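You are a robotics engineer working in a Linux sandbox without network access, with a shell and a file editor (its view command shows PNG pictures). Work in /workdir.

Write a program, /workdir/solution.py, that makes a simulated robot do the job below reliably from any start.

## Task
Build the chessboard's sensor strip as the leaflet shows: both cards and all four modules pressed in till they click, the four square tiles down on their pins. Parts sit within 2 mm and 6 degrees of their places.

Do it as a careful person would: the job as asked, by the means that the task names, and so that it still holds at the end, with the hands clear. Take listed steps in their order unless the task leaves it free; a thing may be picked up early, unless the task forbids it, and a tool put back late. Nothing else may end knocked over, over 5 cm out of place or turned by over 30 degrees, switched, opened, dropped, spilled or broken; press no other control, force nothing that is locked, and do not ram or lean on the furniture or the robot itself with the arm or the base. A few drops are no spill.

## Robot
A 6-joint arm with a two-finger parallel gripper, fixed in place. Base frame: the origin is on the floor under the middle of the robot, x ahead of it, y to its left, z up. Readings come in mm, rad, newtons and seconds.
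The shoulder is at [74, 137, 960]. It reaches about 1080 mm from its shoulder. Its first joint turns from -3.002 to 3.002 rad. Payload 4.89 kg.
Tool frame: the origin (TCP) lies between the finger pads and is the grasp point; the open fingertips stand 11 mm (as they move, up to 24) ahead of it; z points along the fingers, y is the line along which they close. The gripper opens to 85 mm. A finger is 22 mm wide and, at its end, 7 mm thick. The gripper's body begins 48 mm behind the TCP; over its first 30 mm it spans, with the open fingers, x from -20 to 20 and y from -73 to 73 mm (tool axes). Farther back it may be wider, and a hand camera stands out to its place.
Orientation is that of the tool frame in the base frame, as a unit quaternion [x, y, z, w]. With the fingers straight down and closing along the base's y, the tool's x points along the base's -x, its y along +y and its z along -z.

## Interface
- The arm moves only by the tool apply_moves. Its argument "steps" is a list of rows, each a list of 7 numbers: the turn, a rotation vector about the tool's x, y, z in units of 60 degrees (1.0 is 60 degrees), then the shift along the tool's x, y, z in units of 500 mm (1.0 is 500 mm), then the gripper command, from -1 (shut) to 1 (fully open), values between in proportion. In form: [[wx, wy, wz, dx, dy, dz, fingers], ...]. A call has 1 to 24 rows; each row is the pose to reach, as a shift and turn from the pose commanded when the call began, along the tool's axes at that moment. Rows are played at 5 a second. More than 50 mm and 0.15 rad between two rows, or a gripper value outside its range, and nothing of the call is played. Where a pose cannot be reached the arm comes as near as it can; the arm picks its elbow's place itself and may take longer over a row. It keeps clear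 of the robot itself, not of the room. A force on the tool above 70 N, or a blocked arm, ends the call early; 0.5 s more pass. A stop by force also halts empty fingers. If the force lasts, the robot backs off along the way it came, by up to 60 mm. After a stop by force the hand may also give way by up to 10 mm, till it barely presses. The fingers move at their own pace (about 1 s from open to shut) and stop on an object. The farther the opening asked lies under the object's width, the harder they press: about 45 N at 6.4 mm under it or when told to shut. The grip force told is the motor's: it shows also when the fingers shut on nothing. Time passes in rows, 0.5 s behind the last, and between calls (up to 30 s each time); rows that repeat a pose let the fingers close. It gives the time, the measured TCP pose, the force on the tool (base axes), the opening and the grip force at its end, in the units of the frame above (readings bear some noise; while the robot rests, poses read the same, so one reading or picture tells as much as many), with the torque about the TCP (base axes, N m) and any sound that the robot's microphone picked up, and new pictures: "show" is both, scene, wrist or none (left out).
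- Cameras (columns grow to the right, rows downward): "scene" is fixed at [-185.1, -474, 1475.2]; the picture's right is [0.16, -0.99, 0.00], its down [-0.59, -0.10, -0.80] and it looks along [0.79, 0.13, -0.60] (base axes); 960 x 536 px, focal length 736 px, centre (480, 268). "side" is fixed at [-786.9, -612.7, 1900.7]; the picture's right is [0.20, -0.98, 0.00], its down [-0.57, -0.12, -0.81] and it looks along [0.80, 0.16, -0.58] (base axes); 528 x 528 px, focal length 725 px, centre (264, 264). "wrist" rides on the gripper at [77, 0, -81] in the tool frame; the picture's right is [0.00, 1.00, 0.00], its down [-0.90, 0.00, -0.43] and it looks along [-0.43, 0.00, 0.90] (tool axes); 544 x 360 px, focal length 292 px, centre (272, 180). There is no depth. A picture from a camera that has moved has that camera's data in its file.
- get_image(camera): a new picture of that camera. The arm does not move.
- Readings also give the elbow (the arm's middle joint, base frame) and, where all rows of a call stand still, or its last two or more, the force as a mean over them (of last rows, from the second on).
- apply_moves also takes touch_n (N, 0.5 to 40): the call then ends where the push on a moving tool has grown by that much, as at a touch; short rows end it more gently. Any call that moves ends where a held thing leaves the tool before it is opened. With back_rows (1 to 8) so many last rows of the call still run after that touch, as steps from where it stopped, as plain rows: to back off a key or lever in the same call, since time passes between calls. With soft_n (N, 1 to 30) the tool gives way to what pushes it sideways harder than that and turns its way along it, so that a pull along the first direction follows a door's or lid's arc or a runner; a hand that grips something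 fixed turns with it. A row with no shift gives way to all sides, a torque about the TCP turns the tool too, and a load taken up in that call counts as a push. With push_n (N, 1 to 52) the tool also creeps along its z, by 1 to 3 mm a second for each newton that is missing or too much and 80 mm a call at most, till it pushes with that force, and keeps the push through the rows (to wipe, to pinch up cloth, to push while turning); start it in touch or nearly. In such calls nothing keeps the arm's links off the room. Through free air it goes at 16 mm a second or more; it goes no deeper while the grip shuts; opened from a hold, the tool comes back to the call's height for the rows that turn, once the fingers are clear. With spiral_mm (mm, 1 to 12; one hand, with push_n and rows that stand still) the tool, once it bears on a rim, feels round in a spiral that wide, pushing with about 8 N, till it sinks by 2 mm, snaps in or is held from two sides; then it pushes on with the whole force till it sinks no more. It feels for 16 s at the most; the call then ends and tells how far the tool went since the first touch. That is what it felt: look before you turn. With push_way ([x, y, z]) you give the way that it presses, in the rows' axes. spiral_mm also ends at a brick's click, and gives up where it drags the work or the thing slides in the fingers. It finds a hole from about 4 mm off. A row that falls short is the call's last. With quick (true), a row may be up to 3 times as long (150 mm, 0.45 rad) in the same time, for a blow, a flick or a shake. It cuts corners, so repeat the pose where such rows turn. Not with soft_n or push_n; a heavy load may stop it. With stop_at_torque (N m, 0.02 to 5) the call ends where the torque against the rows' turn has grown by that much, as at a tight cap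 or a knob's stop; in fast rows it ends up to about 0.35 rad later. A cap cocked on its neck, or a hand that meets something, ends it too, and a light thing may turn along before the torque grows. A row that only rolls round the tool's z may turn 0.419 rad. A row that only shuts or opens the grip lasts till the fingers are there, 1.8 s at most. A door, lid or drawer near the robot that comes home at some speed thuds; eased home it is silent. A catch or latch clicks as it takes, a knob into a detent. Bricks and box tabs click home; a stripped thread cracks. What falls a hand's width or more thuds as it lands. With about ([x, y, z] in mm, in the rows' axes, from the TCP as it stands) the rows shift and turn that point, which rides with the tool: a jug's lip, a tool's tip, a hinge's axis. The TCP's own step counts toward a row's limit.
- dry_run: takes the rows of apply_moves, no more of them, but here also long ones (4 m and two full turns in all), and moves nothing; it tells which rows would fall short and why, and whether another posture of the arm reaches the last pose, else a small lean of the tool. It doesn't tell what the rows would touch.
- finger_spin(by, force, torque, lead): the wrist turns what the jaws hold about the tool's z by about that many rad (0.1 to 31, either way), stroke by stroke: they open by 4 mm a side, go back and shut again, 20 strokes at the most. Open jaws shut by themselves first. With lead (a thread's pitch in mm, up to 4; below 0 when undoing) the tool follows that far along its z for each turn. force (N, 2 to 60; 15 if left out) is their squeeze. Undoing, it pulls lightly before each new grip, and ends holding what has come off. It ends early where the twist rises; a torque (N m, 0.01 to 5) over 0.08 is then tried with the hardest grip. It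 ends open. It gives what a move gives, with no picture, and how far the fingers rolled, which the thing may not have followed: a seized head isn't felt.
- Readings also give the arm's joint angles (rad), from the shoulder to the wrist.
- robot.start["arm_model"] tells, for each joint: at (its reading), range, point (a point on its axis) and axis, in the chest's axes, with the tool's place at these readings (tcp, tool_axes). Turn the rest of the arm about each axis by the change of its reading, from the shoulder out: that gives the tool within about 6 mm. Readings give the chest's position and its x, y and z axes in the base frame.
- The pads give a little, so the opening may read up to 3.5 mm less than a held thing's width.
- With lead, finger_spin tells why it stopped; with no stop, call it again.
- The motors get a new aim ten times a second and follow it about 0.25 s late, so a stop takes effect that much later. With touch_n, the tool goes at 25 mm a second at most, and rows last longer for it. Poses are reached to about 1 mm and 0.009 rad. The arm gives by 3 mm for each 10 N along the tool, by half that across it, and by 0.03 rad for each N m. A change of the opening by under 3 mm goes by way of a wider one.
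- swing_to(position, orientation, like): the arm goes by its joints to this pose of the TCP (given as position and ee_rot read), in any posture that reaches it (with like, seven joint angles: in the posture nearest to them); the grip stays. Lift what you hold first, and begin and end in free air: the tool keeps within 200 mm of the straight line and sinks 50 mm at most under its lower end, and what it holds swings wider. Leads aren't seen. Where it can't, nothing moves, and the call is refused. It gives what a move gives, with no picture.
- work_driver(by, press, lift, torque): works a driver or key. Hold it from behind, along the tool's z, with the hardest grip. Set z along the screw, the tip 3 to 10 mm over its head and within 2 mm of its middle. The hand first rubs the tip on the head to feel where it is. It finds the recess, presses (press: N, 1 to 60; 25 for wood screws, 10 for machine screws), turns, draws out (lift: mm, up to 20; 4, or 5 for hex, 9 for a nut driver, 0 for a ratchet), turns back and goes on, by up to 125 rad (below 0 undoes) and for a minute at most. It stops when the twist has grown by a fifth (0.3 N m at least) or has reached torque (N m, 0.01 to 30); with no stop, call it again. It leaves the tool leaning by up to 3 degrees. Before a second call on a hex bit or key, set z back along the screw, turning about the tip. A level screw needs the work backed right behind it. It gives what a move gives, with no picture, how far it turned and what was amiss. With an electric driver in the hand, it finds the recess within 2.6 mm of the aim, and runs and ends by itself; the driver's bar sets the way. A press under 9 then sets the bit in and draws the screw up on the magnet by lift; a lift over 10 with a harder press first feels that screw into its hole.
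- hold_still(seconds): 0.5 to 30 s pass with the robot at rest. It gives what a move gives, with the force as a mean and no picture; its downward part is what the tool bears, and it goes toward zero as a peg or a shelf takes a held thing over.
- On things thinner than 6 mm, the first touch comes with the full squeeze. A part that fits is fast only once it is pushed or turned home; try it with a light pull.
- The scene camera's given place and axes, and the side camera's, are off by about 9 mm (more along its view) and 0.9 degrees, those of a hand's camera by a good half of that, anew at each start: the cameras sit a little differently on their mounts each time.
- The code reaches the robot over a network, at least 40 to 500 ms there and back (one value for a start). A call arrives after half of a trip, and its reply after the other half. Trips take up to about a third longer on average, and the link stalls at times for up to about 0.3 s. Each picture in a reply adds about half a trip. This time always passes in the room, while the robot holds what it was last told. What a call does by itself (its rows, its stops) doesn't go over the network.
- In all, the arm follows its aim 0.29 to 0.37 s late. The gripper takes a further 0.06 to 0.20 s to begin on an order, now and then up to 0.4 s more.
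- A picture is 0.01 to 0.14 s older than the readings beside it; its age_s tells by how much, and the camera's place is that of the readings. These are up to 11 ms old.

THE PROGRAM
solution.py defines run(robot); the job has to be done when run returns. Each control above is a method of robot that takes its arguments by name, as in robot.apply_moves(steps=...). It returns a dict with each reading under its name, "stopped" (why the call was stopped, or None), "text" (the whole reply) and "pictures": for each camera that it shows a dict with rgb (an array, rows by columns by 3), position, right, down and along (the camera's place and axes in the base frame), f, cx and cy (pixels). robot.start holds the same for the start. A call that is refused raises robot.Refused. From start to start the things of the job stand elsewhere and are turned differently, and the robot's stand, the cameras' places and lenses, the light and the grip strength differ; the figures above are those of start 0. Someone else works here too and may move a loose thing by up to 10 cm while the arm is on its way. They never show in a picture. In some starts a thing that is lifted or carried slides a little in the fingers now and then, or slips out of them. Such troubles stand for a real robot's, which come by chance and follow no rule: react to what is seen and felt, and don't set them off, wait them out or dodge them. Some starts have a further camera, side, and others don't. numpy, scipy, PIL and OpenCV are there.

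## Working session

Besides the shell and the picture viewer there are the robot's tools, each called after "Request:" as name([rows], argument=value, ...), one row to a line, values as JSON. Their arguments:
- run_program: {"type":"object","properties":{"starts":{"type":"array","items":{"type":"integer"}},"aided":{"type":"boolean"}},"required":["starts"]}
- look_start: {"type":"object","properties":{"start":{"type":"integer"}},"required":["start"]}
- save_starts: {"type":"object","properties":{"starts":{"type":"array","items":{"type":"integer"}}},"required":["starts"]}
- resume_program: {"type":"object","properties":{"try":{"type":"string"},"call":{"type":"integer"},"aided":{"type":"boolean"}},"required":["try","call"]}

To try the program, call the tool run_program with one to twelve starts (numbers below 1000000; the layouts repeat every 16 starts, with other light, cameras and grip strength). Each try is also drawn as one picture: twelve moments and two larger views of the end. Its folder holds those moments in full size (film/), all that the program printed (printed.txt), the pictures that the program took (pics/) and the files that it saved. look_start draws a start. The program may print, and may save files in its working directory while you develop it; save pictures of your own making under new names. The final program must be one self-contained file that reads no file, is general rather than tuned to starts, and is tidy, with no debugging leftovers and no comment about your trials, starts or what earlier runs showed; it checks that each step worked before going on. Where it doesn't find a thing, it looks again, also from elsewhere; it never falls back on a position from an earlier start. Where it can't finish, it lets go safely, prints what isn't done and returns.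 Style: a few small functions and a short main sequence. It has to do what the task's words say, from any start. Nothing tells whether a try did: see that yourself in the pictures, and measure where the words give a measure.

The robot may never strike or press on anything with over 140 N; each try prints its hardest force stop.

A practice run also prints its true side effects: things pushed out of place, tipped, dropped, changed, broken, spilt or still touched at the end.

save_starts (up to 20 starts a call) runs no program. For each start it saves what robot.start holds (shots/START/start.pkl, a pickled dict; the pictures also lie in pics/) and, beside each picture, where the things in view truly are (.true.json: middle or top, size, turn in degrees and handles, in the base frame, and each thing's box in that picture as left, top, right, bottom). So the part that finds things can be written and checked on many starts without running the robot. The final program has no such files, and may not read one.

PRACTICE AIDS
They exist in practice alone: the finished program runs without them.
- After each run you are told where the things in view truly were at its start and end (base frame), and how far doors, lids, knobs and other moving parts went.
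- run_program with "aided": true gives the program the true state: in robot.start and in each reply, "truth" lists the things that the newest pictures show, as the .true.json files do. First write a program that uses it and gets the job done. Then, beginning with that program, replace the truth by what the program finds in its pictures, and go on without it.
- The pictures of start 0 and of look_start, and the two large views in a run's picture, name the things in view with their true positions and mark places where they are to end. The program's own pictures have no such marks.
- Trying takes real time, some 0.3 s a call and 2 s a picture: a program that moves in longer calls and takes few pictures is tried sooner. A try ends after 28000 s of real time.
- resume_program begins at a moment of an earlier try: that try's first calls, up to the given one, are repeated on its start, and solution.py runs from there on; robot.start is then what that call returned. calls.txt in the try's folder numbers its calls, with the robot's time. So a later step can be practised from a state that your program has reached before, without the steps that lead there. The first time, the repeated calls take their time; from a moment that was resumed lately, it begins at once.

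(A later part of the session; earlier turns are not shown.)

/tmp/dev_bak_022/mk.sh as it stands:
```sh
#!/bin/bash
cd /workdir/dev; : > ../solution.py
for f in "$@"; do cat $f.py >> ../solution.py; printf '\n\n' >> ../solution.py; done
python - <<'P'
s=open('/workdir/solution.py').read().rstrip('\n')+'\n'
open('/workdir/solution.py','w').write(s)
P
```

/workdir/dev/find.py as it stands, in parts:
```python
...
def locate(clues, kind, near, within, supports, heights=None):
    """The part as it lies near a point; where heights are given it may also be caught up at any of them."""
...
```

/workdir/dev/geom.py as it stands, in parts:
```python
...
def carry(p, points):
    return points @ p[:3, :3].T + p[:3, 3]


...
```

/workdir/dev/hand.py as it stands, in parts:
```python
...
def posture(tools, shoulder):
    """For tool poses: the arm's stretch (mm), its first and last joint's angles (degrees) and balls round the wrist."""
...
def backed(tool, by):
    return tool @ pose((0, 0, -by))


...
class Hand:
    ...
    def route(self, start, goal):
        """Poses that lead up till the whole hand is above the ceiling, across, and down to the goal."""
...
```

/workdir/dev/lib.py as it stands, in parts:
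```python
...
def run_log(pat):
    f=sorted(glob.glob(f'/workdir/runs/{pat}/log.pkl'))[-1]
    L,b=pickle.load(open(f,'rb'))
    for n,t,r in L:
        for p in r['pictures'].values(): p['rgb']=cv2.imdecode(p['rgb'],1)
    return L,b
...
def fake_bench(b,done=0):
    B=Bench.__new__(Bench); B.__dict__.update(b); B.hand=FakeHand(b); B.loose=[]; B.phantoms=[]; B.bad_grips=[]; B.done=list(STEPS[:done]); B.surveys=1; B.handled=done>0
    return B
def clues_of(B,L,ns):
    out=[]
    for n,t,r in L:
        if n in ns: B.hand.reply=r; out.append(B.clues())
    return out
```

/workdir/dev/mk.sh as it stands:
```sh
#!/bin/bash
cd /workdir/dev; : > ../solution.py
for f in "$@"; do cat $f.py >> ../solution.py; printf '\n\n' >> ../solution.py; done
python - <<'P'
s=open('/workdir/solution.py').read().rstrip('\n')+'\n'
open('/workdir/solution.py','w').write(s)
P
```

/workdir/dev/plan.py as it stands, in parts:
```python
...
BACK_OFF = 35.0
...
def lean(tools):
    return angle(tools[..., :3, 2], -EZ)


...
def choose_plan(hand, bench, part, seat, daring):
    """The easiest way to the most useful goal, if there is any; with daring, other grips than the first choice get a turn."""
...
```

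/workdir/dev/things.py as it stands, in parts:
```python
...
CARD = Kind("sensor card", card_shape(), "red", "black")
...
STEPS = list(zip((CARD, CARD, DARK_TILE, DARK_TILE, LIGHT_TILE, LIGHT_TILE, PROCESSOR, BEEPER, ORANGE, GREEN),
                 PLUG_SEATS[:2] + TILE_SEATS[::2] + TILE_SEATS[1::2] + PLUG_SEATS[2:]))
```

```bash
cd /workdir/dev && sed -n 33,75p ../runs/025_start45/dbg.txt | grep  "plan\|TROUBLE\|examine" | cut -c1-110; cat > t_short.py <<'E'
from lib import *
L,b=run_log('025_start45'); B=fake_bench(b); print([(n,t) for n,t,r in L if 38<=n<=48])
ns=[n for n,t,r in L if n<=43][-2:]; C=clues_of(B,L,ns); p=B.locate(C,CARD,carry(B.board,np.array([348,-183,-4.])),7); B.loose=[p]
r=choose_plan(B.hand,B,p,B.carrier@STEPS[0][1],0)
start=C[-1].view.tool; R=B.hand.route(start,backed(p.place@r.grip,BACK_OFF))
st,sw,ro,_=posture(np.array([start]+R),B.hand.shoulder)
for t,a,s,o in zip([start]+R,st,sw,ro): print(t[:3,3].round(),round(lean(t)),round(a),round(s),round(o))
for n,t,rr in L:
    if 44<=n<=46: print(n,rr['text'][:900])
E
python t_short.py; sed -n 43,47p ../runs/025_start45/calls.txt; ls ../runs/025_start45/pics | sed -n 30,36p
```

```text
[117 321] == examine sensor card 1.54 [ 348. -183.   -4.] tilt 86 ERR [-0.1 -0.4 -0.1 -0.8 -3.7] 90
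[118 321]   plan 1.7 rest w 80 85 lean 38 48 tip [-0.  -0.7 10.7]
[119 327] TROUBLE the arm fell short
[142 382] == examine sensor card 1.49 [ 348. -183.   -4.] tilt 87 ERR [-0.2 -0.5 -0.1 -0.5 -3.4] 90
[143 382]   plan 2.0 rest w 80 85 lean 39 48 tip [-0.  -0.7 10.7]
[144 389] TROUBLE the arm fell short
[167 442] == examine sensor card 1.53 [ 348. -183.   -4.] tilt 87 ERR [-0.4 -0.2  0.2 -0.6 -3.4] 90
[168 442]   plan 5.0 rest w 17 24 lean 5 5 tip [ 7.8 -2.2  8.7]
[180 481] == examine sensor card 1.89 [-238.  -79.   10.] tilt 91 ERR [-0.4 -1.   0.2  0.   0.8] 90
[181 481]   plan 3.2 rest w 80 85 lean 51 40 tip [ 0.   0.2 11.6]
[194 522] == examine sensor card 2.3 [-200.  -79.   12.] tilt 0 ERR [ 0.3 -0.5 -0.3 -0.   0. ] 0
[195 522]   plan 3.3 final w 80 85 lean 0 0 tip [-0.   0.   4.1]
[215 576] == examine dark square tile 2.27 [-362.   93.    5.] tilt 0 ERR [-0.5 -0.3  0.1  0.1  0. ] 0
[(39, 'follow'), (41, 'follow'), (43, 'follow'), (45, 'follow'), (48, 'follow')]
[ 198. -445.  823.] 14 316 -96 -66
[ 198. -445.  848.] 14 324 -96 -66
[ 197. -442.  848.] 18 297 -98 -62
[ 196. -439.  848.] 23 270 -100 -59
[ 195. -436.  848.] 28 244 -103 -55
[ 193. -433.  848.] 33 218 -105 -51
[ 192. -430.  848.] 38 195 -108 -47
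[ 192. -430.  817.] 38 191 -108 -47
[ 192. -430.  787.] 38 193 -108 -47
45 clock: 134.1
position: [191.9, -430.3, 836.6]
ee_rot: [0.411, 0.858, -0.138, 0.275]
contact_force: [-0.4, 0.3, -0.1]
torque: [0.01, 0.0, 0.02]
opening: 85.2
finger_force: 0.0
joint angles: [-1.859, 0.237, 0.0, 2.646, 3.281, 1.077, -0.864]
elbow: [37.5, -98.1, 1374.0]
out of reach, approached as far as the arm can: row 6 (row 6: the arm would meet the robot's body; short by 2.0 mm and 0.052 rad)
joints allow a turn about the tool's z of: [0.0, -2.094]
chest position: [0.1, 0.1, 960.1]
chest axes: [[1.0, 0.0, 0.0], [0.0, 1.0, 0.0], [0.0, 0.0, 1.0]]
43 127.5 s apply_moves
44 131.9 s dry_run
45 134.1 s apply_moves
46 135.6 s apply_moves
47 135.8 s dry_run
030_wrist.png
032_wrist.json
032_wrist.png
036_wrist.json
036_wrist.png
038_wrist.json
038_wrist.png
```

```bash
cd /workdir; ls dev; wc -l dev/{geom,hand,things,vision,find,bench,plan,job,dbg}.py; cat dev/mkd.sh
```

```text
base.py
beep.pkl
bench.py
cal.pkl
carrier_fit.py
dbg.py
find.py
fit0.py
geom.py
hand.py
inj.py
job.py
job_old.txt
judge.py
lib.py
lvl.py
mk.sh
mkd.sh
plan.py
show.py
t1.py
t10.py
t11.py
t12.py
t2.py
t3.py
t4.py
t5.py
t6.py
t7.py
t8.py
t9.py
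t_beep.py
t_blade.py
t_blade2.py
t_board.py
t_body.py
t_body2.py
t_data.py
t_hand.py
t_latch.py
t_mc.py
t_mc2.py
t_mc3.py
t_phys.py
t_phys2.py
t_plan.py
t_pose.py
t_s2.py
t_s8.py
t_seek.py
t_seek2.py
t_short.py
t_where.py
things.py
vision.py
wb.pkl
  178 dev/geom.py
  216 dev/hand.py
  143 dev/things.py
  130 dev/vision.py
  338 dev/find.py
  213 dev/bench.py
  146 dev/plan.py
  253 dev/job.py
   89 dev/dbg.py
 1706 total
#!/bin/bash
/workdir/dev/mk.sh geom hand things vision find bench plan job "$@"; cd /tmp && python -c "
import sys; sys.path.insert(0,'/workdir'); import solution"
```

```bash
cd /workdir; cat dev/geom.py dev/hand.py dev/things.py
```

```text
"""Builds the chessboard's sensor strip as its leaflet shows.

The hand's camera is calibrated on the carrier, and the parts are found by fitting their shapes to its pictures. In the
leaflet's order each part is then looked at closely, gripped, brought to its seat, pressed home and checked. After any
trouble the table is looked over anew.
"""
import itertools
from collections import namedtuple

import cv2
import numpy as np
from scipy import ndimage
from scipy.optimize import least_squares
from scipy.spatial.transform import Rotation

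EX, EY, EZ = np.eye(3)
CORNERS = np.array(list(itertools.product((-1, 1), repeat=3)))
PAINTS = ("red", "blue", "green", "orange", "brown", "cream", "black", "any")


# ---------------------------------------------------------------- poses (4 x 4 matrices, mm)

def pose(at=(0, 0, 0), axes=None):
    out = np.eye(4)
    out[:3, 3] = at
    if axes is not None:
        out[:3, :3] = axes
    return out


def turn(axis, degrees):
    return pose(axes=Rotation.from_rotvec(np.radians(degrees) * np.asarray(axis, float)).as_matrix())


def nudge(six):
    """The pose for a shift (mm) and a rotation vector (rad)."""
    return pose(six[:3], Rotation.from_rotvec(six[3:]).as_matrix())


def six_of(move):
    return np.r_[move[:3, 3], Rotation.from_matrix(move[:3, :3]).as_rotvec()]


def inv(p):
    return pose(-p[:3, :3].T @ p[:3, 3], p[:3, :3].T)


def carry(p, points):
    return points @ p[:3, :3].T + p[:3, 3]


def unit(v):
    return v / (np.linalg.norm(v, axis=-1, keepdims=True) + 1e-12)


def angle(a, b):
    return np.degrees(np.arccos(np.clip(np.sum(unit(a) * unit(b), -1), -1, 1)))


def bearing(v):
    return np.degrees(np.arctan2(v[1], v[0]))


def gap(a, b):
    """Distance (mm) and angle (degrees) between two poses."""
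    six = six_of(inv(a) @ b)
    return np.linalg.norm(six[:3]), np.degrees(np.linalg.norm(six[3:]))


def spread(low, high, step):
    count = max(1, int(round((high - low) / step)))
    return low + (np.arange(count) + 0.5) * (high - low) / count


# ---------------------------------------------------------------- shapes

class Shape:
    """A rigid thing as solids, sampled edges and sampled coloured skin."""

    def __init__(self, step=2.0):
        self.step, self.solids, self._edges, self._skin = step, [], [], []

    def edge(self, at, along, face, other, smooth=False, bright=(0, 0, 0)):
        """Edge points between two faces; bright points to the lighter side, where that is known."""
        at = np.atleast_2d(at)
        columns = [np.broadcast_to(c, at.shape) for c in (at, along, face, other, bright)]
        self._edges.append(np.hstack(columns + [np.full((len(at), 1), smooth)]))

    def line(self, a, b, face, other, **more):
        length = np.linalg.norm(b - a)
        margin = min(0.8, length / 3)
        self.edge(a + spread(margin, length - margin, self.step)[:, None] * unit(b - a), unit(b - a), face, other, **more)

    def outline(self, middle, half, face=EZ, bright=0):
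        """A flat rectangle's border; bright is 1 if it is lighter than what lies round it, -1 if darker."""
        middle, half = np.array(middle, float), np.array(half, float)
        i, j = np.nonzero(np.abs(face) < 0.5)[0]
        for (a, b), side in itertools.product(((i, j), (j, i)), (-1, 1)):
            out, run = side * np.eye(3)[a], np.eye(3)[b] * half[b]
            self.line(middle + out * half[a] - run, middle + out * half[a] + run, face, face, bright=-bright * out)

    def ring(self, middle, radius, face=EZ, rim=False, bright=0):
        a = spread(0, 2 * np.pi, min(0.6, self.step / radius))
        out = np.c_[np.cos(a), np.sin(a), 0 * a]
        self.edge(middle + radius * out, np.cross(EZ, out), face, out if rim else face, bright=-bright * out)

    def solid(self, low, high, round_=False):
        low, high = np.array(low, float), np.array(high, float)
        self.solids.append(((low + high) / 2, (high - low) / 2, round_))
        return self.solids[-1][:2]

    def skin(self, at, face, area, paint):
        self._skin.append(np.c_[at, np.broadcast_to(face, at.shape), np.full((len(at), 2), (area / len(at), PAINTS.index(paint)))])

    def box(self, low, high, paint, sides=None, top=None):
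        middle, half = self.solid(low, high)
        axes = np.eye(3)
        for k, i, j in ((0, 1, 2), (1, 2, 0), (2, 0, 1)):
            for a, b in itertools.product((-1, 1), repeat=2):
                mid = middle + a * half[i] * axes[i] + b * half[j] * axes[j]
                self.line(mid - half[k] * axes[k], mid + half[k] * axes[k], a * axes[i], b * axes[j])
            steps = [spread(-half[n], half[n], 1.5 * self.step) for n in (i, j)]
            grid = np.array([a * axes[i] + b * axes[j] for a, b in itertools.product(*steps)])
            for side in (-1, 1):
                colour = (sides if k < 2 else top if side > 0 else None) or paint
                self.skin(middle + side * half[k] * axes[k] + grid, side * axes[k], 4 * half[i] * half[j], colour)

    def drum(self, x, y, radius, low, high, paint):
        self.solid((x - radius, y - radius, low), (x + radius, y + radius, high), True)
        grid = np.array(list(itertools.product(spread(-radius, radius, 1.5 * self.step), repeat=2)))
        grid = grid[np.hypot(*grid.T) < radius] + (x, y)
        for z, face in ((low, -EZ), (high, EZ)):
            self.ring(np.array([x, y, z]), radius, face, rim=True)
            self.skin(np.c_[grid, np.full(len(grid), z)], face, np.pi * radius ** 2, paint)
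        for a in np.arange(0, 360, 10):
            before, out, after = (turn(EZ, a + d)[:3, 0] for d in (-5, 0, 5))
            foot = np.array([x, y, low]) + radius * out
            self.line(foot, foot + (high - low) * EZ, before, after, smooth=True)
            self.skin(foot + np.outer(spread(0, high - low, 3 * self.step), EZ), out, radius * (high - low) / 5.7, paint)

    def repaint(self, middle, half, paint):
        for skin in self._skin:
            skin[np.all(np.abs(skin[:, :3] - middle) <= half, 1), 7] = PAINTS.index(paint)

    def done(self):
        e = np.vstack(self._edges)
        self.at, self.along, self.face, self.other, self.bright = (e[:, k:k + 3] for k in range(0, 15, 3))
        self.smooth = e[:, 15] > 0
        if self._skin:
            s = np.vstack(self._skin)
            self.spots, self.normals, self.areas, self.paints = s[:, :3], s[:, 3:6], s[:, 6], s[:, 7].astype(int)
        return self


def blocked(solids, eye, points, slack=0.3):
    """Which points are hidden from the eye by a solid (all in one frame)."""
    ray = points - eye
    ray = np.where(np.abs(ray) < 1e-9, 1e-9, ray)
    end = 1 - slack / np.linalg.norm(ray, axis=-1)
    hidden = np.zeros(ray.shape[:-1], bool)
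    for middle, half, round_ in solids:
        half, start = np.maximum(half - slack / 3, 0.01), eye - middle
        a, b = (-half - start) / ray, (half - start) / ray
        near, far = np.minimum(a, b), np.maximum(a, b)
        if round_:
            qa, qb = np.sum(ray[..., :2] ** 2, -1), np.sum(ray[..., :2] * start[..., :2], -1)
            root = np.sqrt(np.maximum(qb ** 2 - qa * (np.sum(start[..., :2] ** 2, -1) - half[0] ** 2), 0))
            near[..., 0], far[..., 0] = (-qb - root) / qa, (-qb + root) / qa
        near, far = near.max(-1), far.min(-1)
        hidden |= (near < far) & (near < end) & (far > 0)
    return hidden


def facing_edges(shape, eye, which=slice(None)):
    """Which edge points of a shape an eye in the shape's frame sees."""
    toward = unit(eye - shape.at[which])
    a, b = np.sum(toward * shape.face[which], -1), np.sum(toward * shape.other[which], -1)
    return np.where(shape.smooth[which], a * b < 0, np.maximum(a, b) > 0.12) & ~blocked(shape.solids, eye, shape.at[which])
# ---------------------------------------------------------------- the hand's own build

OPEN = 85.0
GIVE = 0.4  # mm for each newton
CAMERA_AT = np.array([77.0, 0, -81])
CAMERA_ALONG = np.array([-0.431, 0, 0.902])


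def tip_ahead(opening):
    """How far the fingertips stand ahead of the TCP: they swing on links."""
    return np.sqrt(57.5 ** 2 - (opening / 2 - 5.5) ** 2) - 33


def down(yaw):
    """Fingers down, the camera standing out toward yaw (degrees)."""
    return turn(EZ, yaw) @ turn(EX, 180)


def finger_solids(opening):
    """Boxes round the fingers, for what they hide from the hand's camera."""
    tip, inner = tip_ahead(opening), opening / 2
    boxes = ((12, inner + 4, 5, tip - 19, 20), (14, inner + 10, 5, tip - 30, 18), (19, inner + 17, 16, tip - 62, 20),
             (19, inner / 2 + 42, 15, tip - 79, 16))
    return [(np.array([0, side * y, z]), np.array([hx, hy, hz]), False) for hx, y, hy, z, hz in boxes for side in (-1, 1)]


def hand_balls(opening):
    """Balls (x, y, z, radius) in the tool frame that stand for the hand."""
    tip, inner = tip_ahead(opening), opening / 2
    balls = []
    for side in (-1, 1):
        balls += [(x, side * (inner + y), tip - 0.5, 0.5) for x in (-10.5, -5, 0, 5, 10.5) for y in (0.5, 6.5)]
        balls += [(x, side * (inner + 3.5), tip - z, 3.5) for x in (-7.5, 0, 7.5) for z in (5, 11, 18, 25, 32)]
        balls += [(x, side * (inner + y), tip - z, 4) for x in (-6, 0, 6) for y, z in ((7.5, 9.5), (10, 13.5), (11, 20), (11, 27), (11, 34))]
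        balls += [(x, side * (inner + y), tip - 50, 10) for x in (-10, 10) for y in (6, 21)]
        balls += [(x, side * y, z, 12) for x in (-8, 8) for y, z in ((inner / 3 + 47, -60), (inner / 4 + 50, -82), (22, -59))]
    balls += [(0, 0, z, 42) for z in range(-105, -300, -30)]
    balls += [(83, 0, -93, 23), (55, 0, -112, 14), (-44, 0, -94, 20), (-44, 0, -114, 20)]
    return np.array(balls)


def posture(tools, shoulder):
    """For tool poses: the arm's stretch (mm), its first and last joint's angles (degrees) and balls round the wrist."""
    x, z = tools[..., :3, 0], tools[..., :3, 2]
    wrist = tools[..., :3, 3] - 242 * z
    out = wrist - shoulder
    swing = np.arctan2(out[..., 1], out[..., 0]) - np.arcsin(134 / np.maximum(np.hypot(out[..., 0], out[..., 1]), 135))
    aside = np.stack([-np.sin(swing), np.cos(swing), 0 * swing], -1)
    link = unit(np.cross(z, aside))
    forearm_end = wrist - 100 * link - 134 * aside
    roll = np.degrees(np.arctan2(np.sum(x * np.cross(link, z), -1), -np.sum(x * link, -1)))
    balls = np.stack([wrist - 100 * link, forearm_end, forearm_end - 30 * aside], -2)
    return np.linalg.norm(forearm_end - shoulder, axis=-1), np.degrees(swing), roll, balls


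def distance(obstacles, points):
    """Least signed distance from points to obstacles, each a pose with a box or a cylinder in it."""
    least = np.full(points.shape[:-1], 200.0)
    flat = points.reshape(-1, 3)
    low, high = flat.min(0), flat.max(0)
    for place, (middle, half, round_) in obstacles:
        centre, span = carry(place, middle), np.abs(place[:3, :3]) @ half
        if np.any(centre - span > high + 70) or np.any(centre + span < low - 70):
            continue
        local = (points - centre) @ place[:3, :3]
        over = np.abs(local) - half
        if round_:
            over = np.stack([np.hypot(local[..., 0], local[..., 1]) - half[0], over[..., 2]], -1)
        least = np.minimum(least, np.linalg.norm(np.maximum(over, 0), axis=-1) + np.minimum(over.max(-1), 0))
    return least


def placed(poses, points):
    """Points carried by each of many poses."""
    return points @ np.swapaxes(poses[:, :3, :3], 1, 2) + poses[:, None, :3, 3]


def clearance(tools, opening, obstacles):
    """For each tool pose, the room between the hand and the obstacles; its bulky parts keep a margin."""
    balls = hand_balls(opening)
    margin = balls[:, 3] + np.clip(balls[:, 3] - 6, 0, 5)
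    return (distance(obstacles, placed(tools, balls[:, :3])) - margin).min(1)


def raised(p, by):
    return pose((0, 0, by)) @ p


def backed(tool, by):
    return tool @ pose((0, 0, -by))


class Trouble(Exception):
    """Something did not go as planned."""


class Hand:
    """The arm, moved by poses in the base frame.

    It crosses the table above ceiling and clear of what is tall, and counts the latches that it hears shut and open."""

    def __init__(self, robot):
        self.robot, self.latched = robot, 0
        self.shoulder = np.array(robot.start["chest position"]) + robot.start["arm_model"]["point"][0]
        self.read(robot.start)
        self.aim, self.asked, self.rests = self.now, OPEN, 1
        self.ceiling, self.tall = self.now[2, 3] - 100, []

    def read(self, reply):
        self.reply, self.opening = reply, reply["opening"]
        self.now = pose(reply["position"], Rotation.from_quat(reply["ee_rot"]).as_matrix())
        heard = str(reply.get("heard"))
        self.latched += heard.count("snap") + heard.count("click") - heard.count("pop")

    def strain(self, tools, obstacles=()):
        """A cost for each tool pose: 0 where the arm is at ease, infinite where it cannot go."""
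        stretch, swing, roll, wrist = posture(tools, self.shoulder)
        able = (stretch > 190) & (stretch < 812) & (swing > -106) & (np.abs(roll) < 166) & (distance(obstacles, wrist).min(1) > 75)
        return np.where(able, (roll / 250) ** 2 + np.interp(stretch, (190, 330, 770, 795, 812), (1.8, 0, 0, 0.6, 7)), np.inf)

    def rows(self, poses):
        """Rows for these poses; the rotation vectors run on past a half turn without a jump."""
        rows, spin = [], np.zeros(3)
        for six in (six_of(inv(self.aim) @ p) for p in poses):
            spin = min(six[3:], six[3:] - 2 * np.pi * unit(six[3:]), key=lambda v: np.linalg.norm(v - spin))
            rows.append(np.r_[spin / np.radians(60), six[:3] / 500, np.clip(2 * self.asked / OPEN - 1, -1, 1)].tolist())
        return rows

    def play(self, poses, opening=None, show="none", **options):
        """Go through the poses, one to a row; gives why the arm stopped early, if it did."""
        self.asked = self.asked if opening is None else opening
        for first in range(0, len(poses), 24):
            batch, last = poses[first:first + 24], first + 24 >= len(poses)
            self.read(self.robot.apply_moves(steps=self.rows(batch), show=show if last else "none", **options))
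            elsewhere = self.reply["stopped"] or "push_n" in options or gap(self.now, batch[-1])[0] > 12
            self.aim, self.rests = (self.now, 0) if elsewhere else (batch[-1], self.rests)
            if self.reply["stopped"]:
                break
            if elsewhere and not last:
                return self.play(self.way(self.aim, poses[first + 24]) + poses[first + 25:], show=show, **options)
        return self.reply["stopped"]

    def way(self, start, goal, step=45.0):
        """Poses from start to goal; the hand rolls the way round that the last joint allows."""
        def split(tool):
            lean = Rotation.align_vectors([tool[:3, 2]], [-EZ])[0]
            return np.r_[tool[:3, 3], lean.as_rotvec()], bearing(lean.inv().apply(tool[:3, 0]))

        (a, yaw_a), (b, yaw_b) = split(start), split(goal)
        swing = (bearing(b[:3] - self.shoulder) - bearing(a[:3] - self.shoulder) + 180) % 360 - 180
        roll = posture(start, self.shoulder)[2] - posture(goal, self.shoulder)[2] + swing
        roll += (yaw_b - yaw_a - roll + 180) % 360 - 180
        count = np.ceil(max(np.linalg.norm(b[:3] - a[:3]) / step, np.hypot(np.linalg.norm(b[3:] - a[3:]), np.radians(roll)) / 0.135, 1))
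        return [nudge(a + (b - a) * t) @ down(yaw_a + roll * t) for t in np.arange(1, count + 1) / count]

    def route(self, start, goal):
        """Poses that lead up till the whole hand is above the ceiling, across, and down to the goal."""
        balls = hand_balls(min(self.asked, 30))
        floor = self.ceiling + max(np.max(balls[:, 3] - balls[:, :3] @ end[2, :3]) for end in (start, goal))
        for floor in floor + np.arange(0, 121, 40):
            stops = [start] + [raised(end, floor - end[2, 3]) for end in (start, goal) if end[2, 3] < floor - 3] + [goal]
            poses = [p for a, b in zip(stops, stops[1:]) for p in self.way(a, b)]
            room = clearance(np.array(poses), OPEN, self.tall)
            if room.min() > min(room[0], room[-1], 10) - 1:
                break
        return poses

    def can_visit(self, *goals):
        """Asks the robot whether its arm gets to these poses one after the other."""
        poses = [p for a, b in zip((self.aim,) + goals, goals) for p in self.route(a, b)]
        chosen = np.unique(np.linspace(len(poses) - 1, 0, 23).round().astype(int))
        try:
            return "would fall short" not in self.robot.dry_run(steps=self.rows([poses[k] for k in chosen]))
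        except self.robot.Refused:
            return False

    def follow(self, poses, opening=None, **options):
        """Go through the poses and come to rest on the last, or raise Trouble. Each rest shows where the arm truly aims."""
        stopped = self.play(poses + poses[-1:] * 2, opening, **options)
        off = gap(self.now, poses[-1])
        if stopped or off[0] > 8 or off[1] > 4:
            self.aim, self.rests = self.now, 0
            raise Trouble(str(stopped or "the arm fell short").split(";")[0])
        self.rests += 1
        self.aim = self.aim @ nudge(six_of(inv(self.aim) @ self.now) * max(1 / self.rests, 0.3))

    def line(self, goal, opening=None, step=20.0, **options):
        self.follow(self.way(self.aim, goal, step), opening, **options)

    def travel(self, goal, opening=None, **options):
        self.follow(self.route(self.aim, goal), opening, **options)

    def feel(self, goal, newtons, step=1.5):
        """Go toward the goal till something is touched; gives whether it was."""
        return bool(self.play(self.way(self.aim, goal, step), touch_n=newtons))

    def press(self, newtons, rows=6, **options):
        """Push straight down with this force, then ease off: the arm aims deeper than it stands while it pushes."""
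        stopped = self.play([self.aim] * rows, push_n=newtons, push_way=[float(c) for c in -self.aim[2, :3]], **options)
        if not stopped:
            self.aim = raised(self.now, -GIVE * max(self.reply["contact_force"][2], 0))
            self.play([raised(self.now, -0.8)] * 2)

    def rise(self, by):
        self.play(self.way(self.aim, raised(self.aim, by), 20))
        self.aim, self.rests = self.now, 0

    def grip(self, opening, **options):
        self.play([self.aim], opening, **options)


def looking(at, yaw, tilt, away, below=0.0):
    """The tool pose that shows a point from this far; with tilt the camera comes down to a lower view."""
    axes = down(yaw) @ turn(EY, -tilt)
    ray = carry(turn(EY, -below), CAMERA_ALONG)
    return pose(at) @ axes @ pose(-CAMERA_AT - away * ray)
# ---------------------------------------------------------------- the kit
# A part's origin is the middle of its foot, z points up, x runs along its contact blade.
# The carrier's origin is the middle of its underside, x runs from the posts to the module sockets.

BLADE = 6.3
RIM, POST_TOP, PIN_TOP = 23.6, 39.3, 48.0
SOCKETS = ((-122.5, 0, 23.3), (-14.5, 0, 23.3), (92, 22, 22.3), (148, 22, 10.3), (90, -28, 13.3), (146, -28, 18.3))
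BOARD_THICK = 14.0
RAILS = ((125, -95, 17), (215, -95, 9), (300, -95, 12), (300, -25, 21), (300, 40, 22), (300, 105, 22))
POSTS = [(-149.5 + 54 * k, y) for k in range(4) for y in (-19.5, 19.5)]


def carrier_shape():
    s = Shape(3.0)
    s.solid((-180, -50, 0), (180, 50, 14.2))
    for out, run in ((EX * 176, EY * 46), (EY * 46, EX * 176)):
        for side, (z, face) in itertools.product((out, -out), ((14.2, -EZ), (15.5, EZ))):
            s.line(side - run + z * EZ, side + run + z * EZ, face, unit(side), smooth=True, bright=unit(side))
    for x, y, half in SOCKETS:
        s.solid((x - half, y - 5.3, 14), (x + half, y + 5.3, RIM))
        s.outline((x, y, RIM), (half + 0.1, 5.4, 0), bright=1)
        s.outline((x, y, RIM), (half - 3.15, 2.15, 0), bright=-1)
    for x, y in POSTS:
        s.solid((x - 6, y - 6, 14), (x + 6, y + 6, POST_TOP), True)
        s.solid((x - 2.5, y - 2.5, POST_TOP), (x + 2.5, y + 2.5, PIN_TOP), True)
    return s.done()


def board_shape():
    s = Shape(6.0)
    s.solid((-380, -155, -BOARD_THICK), (380, 155, 0))
    s.outline((0, 0, 0), (380, 155, 0))
    for (x, y, half), side in itertools.product(RAILS, (-5.7, 5.7)):
        s.solid((x - half, y + side - 2.7, 0), (x + half, y + side + 2.7, 7))
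        s.outline((x, y + side, 7), (half, 2.7, 0), bright=1)
    return s.done()


def plug_shape(blade):
    s = Shape()
    s.box((-blade, -2, 0), (blade, 2, BLADE), "black", "any")
    return s


def card_shape():
    s = plug_shape(20)
    s.box((-40, -10, BLADE), (40, 10, 16.5), "black", top="red")
    s.outline((0, 0, 17.3), (5.3, 4.3, 0), bright=-1)
    for x in (-27, 27):
        s.solid((x - 3.5, -3.5, 16), (x + 3.5, 3.5, 19.3), True)
        s.ring(np.array([x, 0, 19.3]), 2.4, bright=-1)
    return s.done()


def processor_shape():
    s = plug_shape(19)
    s.box((-23, -9.9, BLADE), (23, 9.9, 16.2), "blue")
    s.box((-8, -7, 16.2), (8, 7, 18.6), "any")
    for x in (-16, 16):
        s.outline((x, 0, 16.9), (3.2, 4.1, 0))
        s.repaint((x, 0, 16.2), (3.2, 4.1, 1), "any")
    return s.done()


def beeper_shape():
    s = plug_shape(7)
    s.drum(0, 0, 11.85, BLADE, 17.9, "black")
    s.ring(np.array([0, 0, 18.2]), 2, bright=1)
    return s.done()


def block_shape(ways, paint):
    s = plug_shape(2.5 * ways)
    s.box((-2.5 * ways - 1.85, -7.85, BLADE), (2.5 * ways + 1.85, 7.85, 20.9), paint)
    for x in spread(-2.5 * ways, 2.5 * ways, 5):
        s.ring(np.array([x, 0, 21]), 1.7)
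        for side in (-1, 1):
            s.outline((x, side * 8, 11.7), (1.5, 0, 2), side * EY, bright=-1)
    s.repaint((0, 0, 21), (2.5 * ways, 1.7, 1), "any")
    s.repaint((0, 0, 11.7), (2.5 * ways, 9, 2), "any")
    return s.done()


def tile_shape(paint):
    s = Shape()
    s.box((-26.4, -26.4, 0.2), (26.4, 26.4, 9.8), paint, "any")
    for (y, radius), (z, face) in itertools.product(((-19.6, 2.8), (0, 3.3), (19.6, 2.8)), ((9.8, EZ), (0.2, -EZ))):
        s.ring(np.array([0, y, z]), radius, face, bright=-1)
    return s.done()


SIGHTS = np.array([(np.cos(a) * np.sqrt(1 - z * z), np.sin(a) * np.sqrt(1 - z * z), z)
                   for z in spread(-1, 1, 2 / 24) for a in spread(-np.pi, np.pi, np.pi / 24)])


def sight_number(toward):
    """The nearest of SIGHTS for unit vectors."""
    level = np.clip((toward[:, 2] + 1) * 12, 0, 23).astype(int)
    return 48 * level + np.clip((np.arctan2(toward[:, 1], toward[:, 0]) / np.pi + 1) * 24, 0, 47).astype(int)


class Kind:
    """A sort of part: its shape, the body that the fingers hold, and the paints that give it away."""

    def __init__(self, name, shape, *paints):
        self.name, self.shape, self.paints = name, shape, [PAINTS.index(paint) for paint in paints]
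        self.middle, self.half, self.round = max(shape.solids, key=lambda solid: solid[1].prod())
        self.flat = "tile" in name
        self.corners = np.vstack([middle + half * CORNERS for middle, half, _ in shape.solids])
        if self.round:
            self.corners = shape.at[::3]
        self.radius = np.linalg.norm(self.half[:2])
        self.crown = shape.at[np.abs(shape.at[:, 0]) < 11, 2].max()
        self.tabulate()

    def tabulate(self):
        """Thin out skin and edges, and note how much each point counts when seen from each direction."""
        shape, chance = self.shape, np.random.default_rng(0)
        spots, edges = (chance.permutation(len(p))[:count] for p, count in ((shape.spots, 240), (shape.at, 180)))
        self.probes = np.vstack([shape.spots[spots], shape.at[edges], shape.at[edges] + shape.along[edges]]).astype(np.float32)
        self.spot_paints = shape.paints[spots]
        eyes = self.middle + 180 * SIGHTS[:, None]
        facing = np.sum(unit(eyes - shape.spots[spots]) * shape.normals[spots], -1)
        shown = np.maximum(facing, 0) * shape.areas[spots] * ~blocked(shape.solids, eyes, shape.spots[spots])
        lined = facing_edges(shape, eyes, edges)
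        self.spot_weights, self.edge_weights = (np.float32(w / w.sum(1).mean()) for w in (shown, lined))


CARRIER, BOARD = carrier_shape(), board_shape()
CARD = Kind("sensor card", card_shape(), "red", "black")
DARK_TILE = Kind("dark square tile", tile_shape("brown"), "brown")
LIGHT_TILE = Kind("light square tile", tile_shape("cream"), "cream")
PROCESSOR = Kind("processor module", processor_shape(), "blue")
BEEPER = Kind("beeper", beeper_shape(), "black")
ORANGE = Kind("orange terminal block", block_shape(4, "orange"), "orange")
GREEN = Kind("green terminal block", block_shape(6, "green"), "green")
KINDS = (LIGHT_TILE, DARK_TILE, PROCESSOR, GREEN, ORANGE, CARD, BEEPER)

# The leaflet's steps in their order: each part with its seat on the carrier.
PLUG_SEATS = [pose((x, y, RIM - BLADE)) for x, y, _ in SOCKETS]
TILE_SEATS = [pose((x, 0, POST_TOP)) for x, _ in POSTS[::2]]
STEPS = list(zip((CARD, CARD, DARK_TILE, DARK_TILE, LIGHT_TILE, LIGHT_TILE, PROCESSOR, BEEPER, ORANGE, GREEN),
                 PLUG_SEATS[:2] + TILE_SEATS[::2] + TILE_SEATS[1::2] + PLUG_SEATS[2:]))
```

```bash
cd /workdir; cat dev/plan.py
```

```text
# ---------------------------------------------------------------- choosing a grip

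BACK_OFF = 35.0


# A waist is a place to hold a part by: a frame in the part whose y the fingers close along, the half sizes in that frame,
# how far the shut fingers' opening may be from its width, and a cost.
Waist = namedtuple("Waist", "frame half slack cost")
# A plan is a grip (the tool's pose in the part's frame), the fingers' openings, and the goal: the seat or a resting place.
Plan = namedtuple("Plan", "grip width slack opening goal final")


def square_waists(kind):
    """The waists between two faces of a part."""
    if kind.round:
        waists = [Waist(pose(kind.middle) @ turn(EZ, spin), (2, *kind.half[1:]), 3.5, 0) for spin in range(0, 180, 30)]
    else:
        waists = [Waist(pose(kind.middle), kind.half, 3.5, 0), Waist(pose(kind.middle) @ turn(EZ, 90), kind.half[[1, 0, 2]], 3.5, 0.6)]
    if not kind.flat:
        blade = kind.shape.solids[0][1]
        waists.append(Waist(pose(kind.crown / 2 * EZ) @ turn(EX, 90), (blade[0], kind.crown / 2, blade[1]), 3.5, 1))
    return waists


def level_waists(part):
    """The waists level across a part as it lies, whatever its faces: it may turn as the fingers shut."""
    waists = []
    for yaw in range(0, 180, 15):
        frame = inv(part.place) @ pose(part.middle) @ turn(EZ, yaw)
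        _, y, z = carry(inv(frame), part.kind.shape.at).T
        width, height = np.ptp(y), min(z[y < y.min() + 1].mean(), z[y > y.max() - 1].mean())
        if width < OPEN - 7:
            waists.append(Waist(frame @ pose((0, y.min() + width / 2, height)), (2, width / 2, 3), width - 6, width / 20))
    return waists


def grips(frame, half):
    """The grips of one waist, as poses in the part's frame, each with a cost for a poor hold."""
    length, tip = half[0], tip_ahead(2 * half[1])
    face = carry(frame, np.array([(x, 0, z) for x in spread(-length, length, 2) for z in spread(-half[2], half[2], 1)]))
    choices = np.array(list(itertools.product([a for a in range(-24, 25, 8) if a == 0 or abs(a) < length - 8], np.arange(-1.5, 8, 1.25))))
    pitches = np.array([frame @ turn(EY, pitch) @ down(yaw) for pitch in range(-176, 180, 8) for yaw in (0, 180)])
    poses = (pitches[:, None] @ np.array([pose((0, 0, deep - tip)) for _, deep in choices])).copy()
    poses[..., :3, 3] += choices[:, :1] * frame[:3, 0]
    poses, choices = poses.reshape(-1, 4, 4), np.tile(choices, (len(pitches), 1))
    local = (face - poses[:, None, :3, 3]) @ poses[:, :3, :3]
    hold = np.sum((np.abs(local[..., 0]) < 11) & (local[..., 2] < tip), 1) / min(len(face), 11 * 2 * half[2])
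    costs = 4 * np.clip(1 - hold, 0, 1) ** 2 + (choices[:, 0] / 16) ** 2 - 0.04 * choices[:, 1]
    return poses[hold > 0.25], costs[hold > 0.25]


def lean(tools):
    return angle(tools[..., :3, 2], -EZ)


def effort(hand, tools, obstacles):
    """A cost for the arm's posture at each tool pose and on the way up from it."""
    costs = np.maximum(hand.strain(tools, obstacles), hand.strain(raised(tools, 50))) + (lean(tools) / 40) ** 2
    return np.where(lean(tools) < 66, costs, np.inf)


def crowding(tools, width, opening, obstacles):
    """A cost for the lack of room at each tool pose: in along the open fingers, straight up with them shut."""
    room = np.full(len(tools), 9.0)
    checks = [(tools, width)] + [(backed(tools, by), opening) for by in (0, 12, BACK_OFF)]
    for poses, gape in checks + [(raised(tools, by), width) for by in (12, 30)]:
        if np.any(room > 0.6):
            room[room > 0.6] = np.minimum(room[room > 0.6], clearance(poses[room > 0.6], gape, obstacles))
    return np.where(room > 0.6, 2.5 * np.clip(1 - room / 3, 0, 1) ** 2, np.inf)


def resting_places(bench, part, attitudes):
    """Poses on the emptiest places of the board in which the part, with one of these attitudes, can be left."""
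    kind = part.kind
    spots = carry(bench.board, np.array([(x, y, 0) for x in range(-240, 321, 20) for y in range(-120, 101, 20)]))
    room = distance(bench.obstacles(but=part)[2:], spots + 5 * EZ)
    costs = np.where(room > kind.radius + 8, -np.minimum(room, kind.radius + 45), np.inf) + CHANCE.uniform(0, 4, len(spots))
    costs += np.abs(np.linalg.norm(spots - bench.hand.shoulder, axis=1) - 640) / 12 + np.linalg.norm(spots - part.middle, axis=1) / 50
    places = []
    for _ in range(3):
        spot = spots[costs.argmin()]
        costs += 100 * (np.linalg.norm(spots - spot, axis=1) < 70)
        for attitude in attitudes:
            lying = pose(axes=attitude[:3, :3]) @ pose(-kind.middle)
            lying = raised(lying, -carry(lying, kind.corners)[:, 2].min())
            places += [pose(spot) @ turn(EZ, yaw) @ lying for yaw in range(0, 360, 30)]
    return np.array(places)


def plans_for(hand, part, poses, costs, width, opening, goals, most_lean, obstacles):
    """Yields (cost, grip, goal) for the best few of these grips that are possible at both ends."""
    leaning = lean(goals[:, None] @ poses)
    costs = np.where(leaning < most_lean, costs + effort(hand, part.place @ poses, obstacles) + (leaning / 30) ** 2, np.inf)
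    order, best = np.argsort(costs.min(0)), np.inf
    for batch in (order[first:first + 60] for first in range(0, len(order), 60)):
        if costs[:, batch[0]].min() >= best - 1:
            return
        totals = costs[:, batch] + crowding(part.place @ poses[batch], width, opening, obstacles)
        g, k = np.nonzero(np.isfinite(totals))
        if len(g):
            totals = totals[g, k] + effort(hand, goals[g] @ poses[batch[k]], obstacles)
            for picks in np.array_split(np.argsort(totals)[:120], 4):
                if len(picks):
                    marks = totals[picks] + crowding(goals[g[picks]] @ poses[batch[k[picks]]], width, opening, obstacles)
                    best, n = min(best, marks.min()), picks[marks.argmin()]
                    yield marks.min(), poses[batch[k[n]]], goals[g[n]]


def way_out(bench, part):
    """The shift that frees a part that lies partly under a tile; None if it can be lifted straight up."""
    ways = np.array([EZ] + [unit(side * axis + 0.1 * EZ) for axis in part.place[:3, :2].T for side in (-1, 1)])
    ways = ways[ways[:, 2] > 0]
    swept = carry(part.place, part.kind.shape.spots) + ways[:, None, None] * np.arange(5, 36, 5)[:, None, None]
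    rubs = np.mean(distance(bench.roof(), swept) < -2, (1, 2))
    return 35 * ways[rubs.argmin()] if rubs[0] > rubs.min() + 0.005 else None


def stages(bench, part, seat):
    """Yields waists with goals, the most useful first: its seat, standing on the board, on its side, and just elsewhere."""
    waists = square_waists(part.kind)
    if seat is not None and part.turn_known:
        yield waists, np.array([seat, seat @ turn(EZ, 180)]), True
    yield waists, resting_places(bench, part, [np.eye(4)]), False
    if part.place[2, 2] < -0.3:
        yield waists, resting_places(bench, part, [turn(EX, -90), turn(EX, 90)]), False
    yield waists, resting_places(bench, part, [part.place]), False
    yield level_waists(part), resting_places(bench, part, [part.place]), False


def choose_plan(hand, bench, part, seat, daring):
    """The easiest way to the most useful goal, if there is any; with daring, other grips than the first choice get a turn."""
    obstacles = bench.obstacles(but=part)
    failed = [bad[:3, 1] for bad in bench.bad_grips if gap(bad, part.place)[0] < 45]
    for waists, goals, final in stages(bench, part, seat):
        plans = []
        for waist in waists:
            (poses, costs), width = grips(waist.frame, waist.half), 2 * waist.half[1]
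            costs += waist.cost + 2.5 * sum(abs(closing @ (part.place @ waist.frame)[:3, 1]) > 0.95 for closing in failed)
            for opening in {min(OPEN, width + margin) for margin in (15, 7)}:
                extra = 6 / (opening - width) + CHANCE.uniform(0, 0.5 * daring)
                found = plans_for(hand, part, poses, costs + extra, width, opening, goals, 38 if final else 60, obstacles)
                plans += [(cost, Plan(grip, width, waist.slack, opening, goal, final)) for cost, grip, goal in found]
        for cost, plan in sorted(plans, key=lambda pair: pair[0])[:15]:
            if cost < (7 + 0.5 * daring if final else 20) and hand.can_visit(part.place @ plan.grip, plan.goal @ plan.grip):
                return plan
    return None
```

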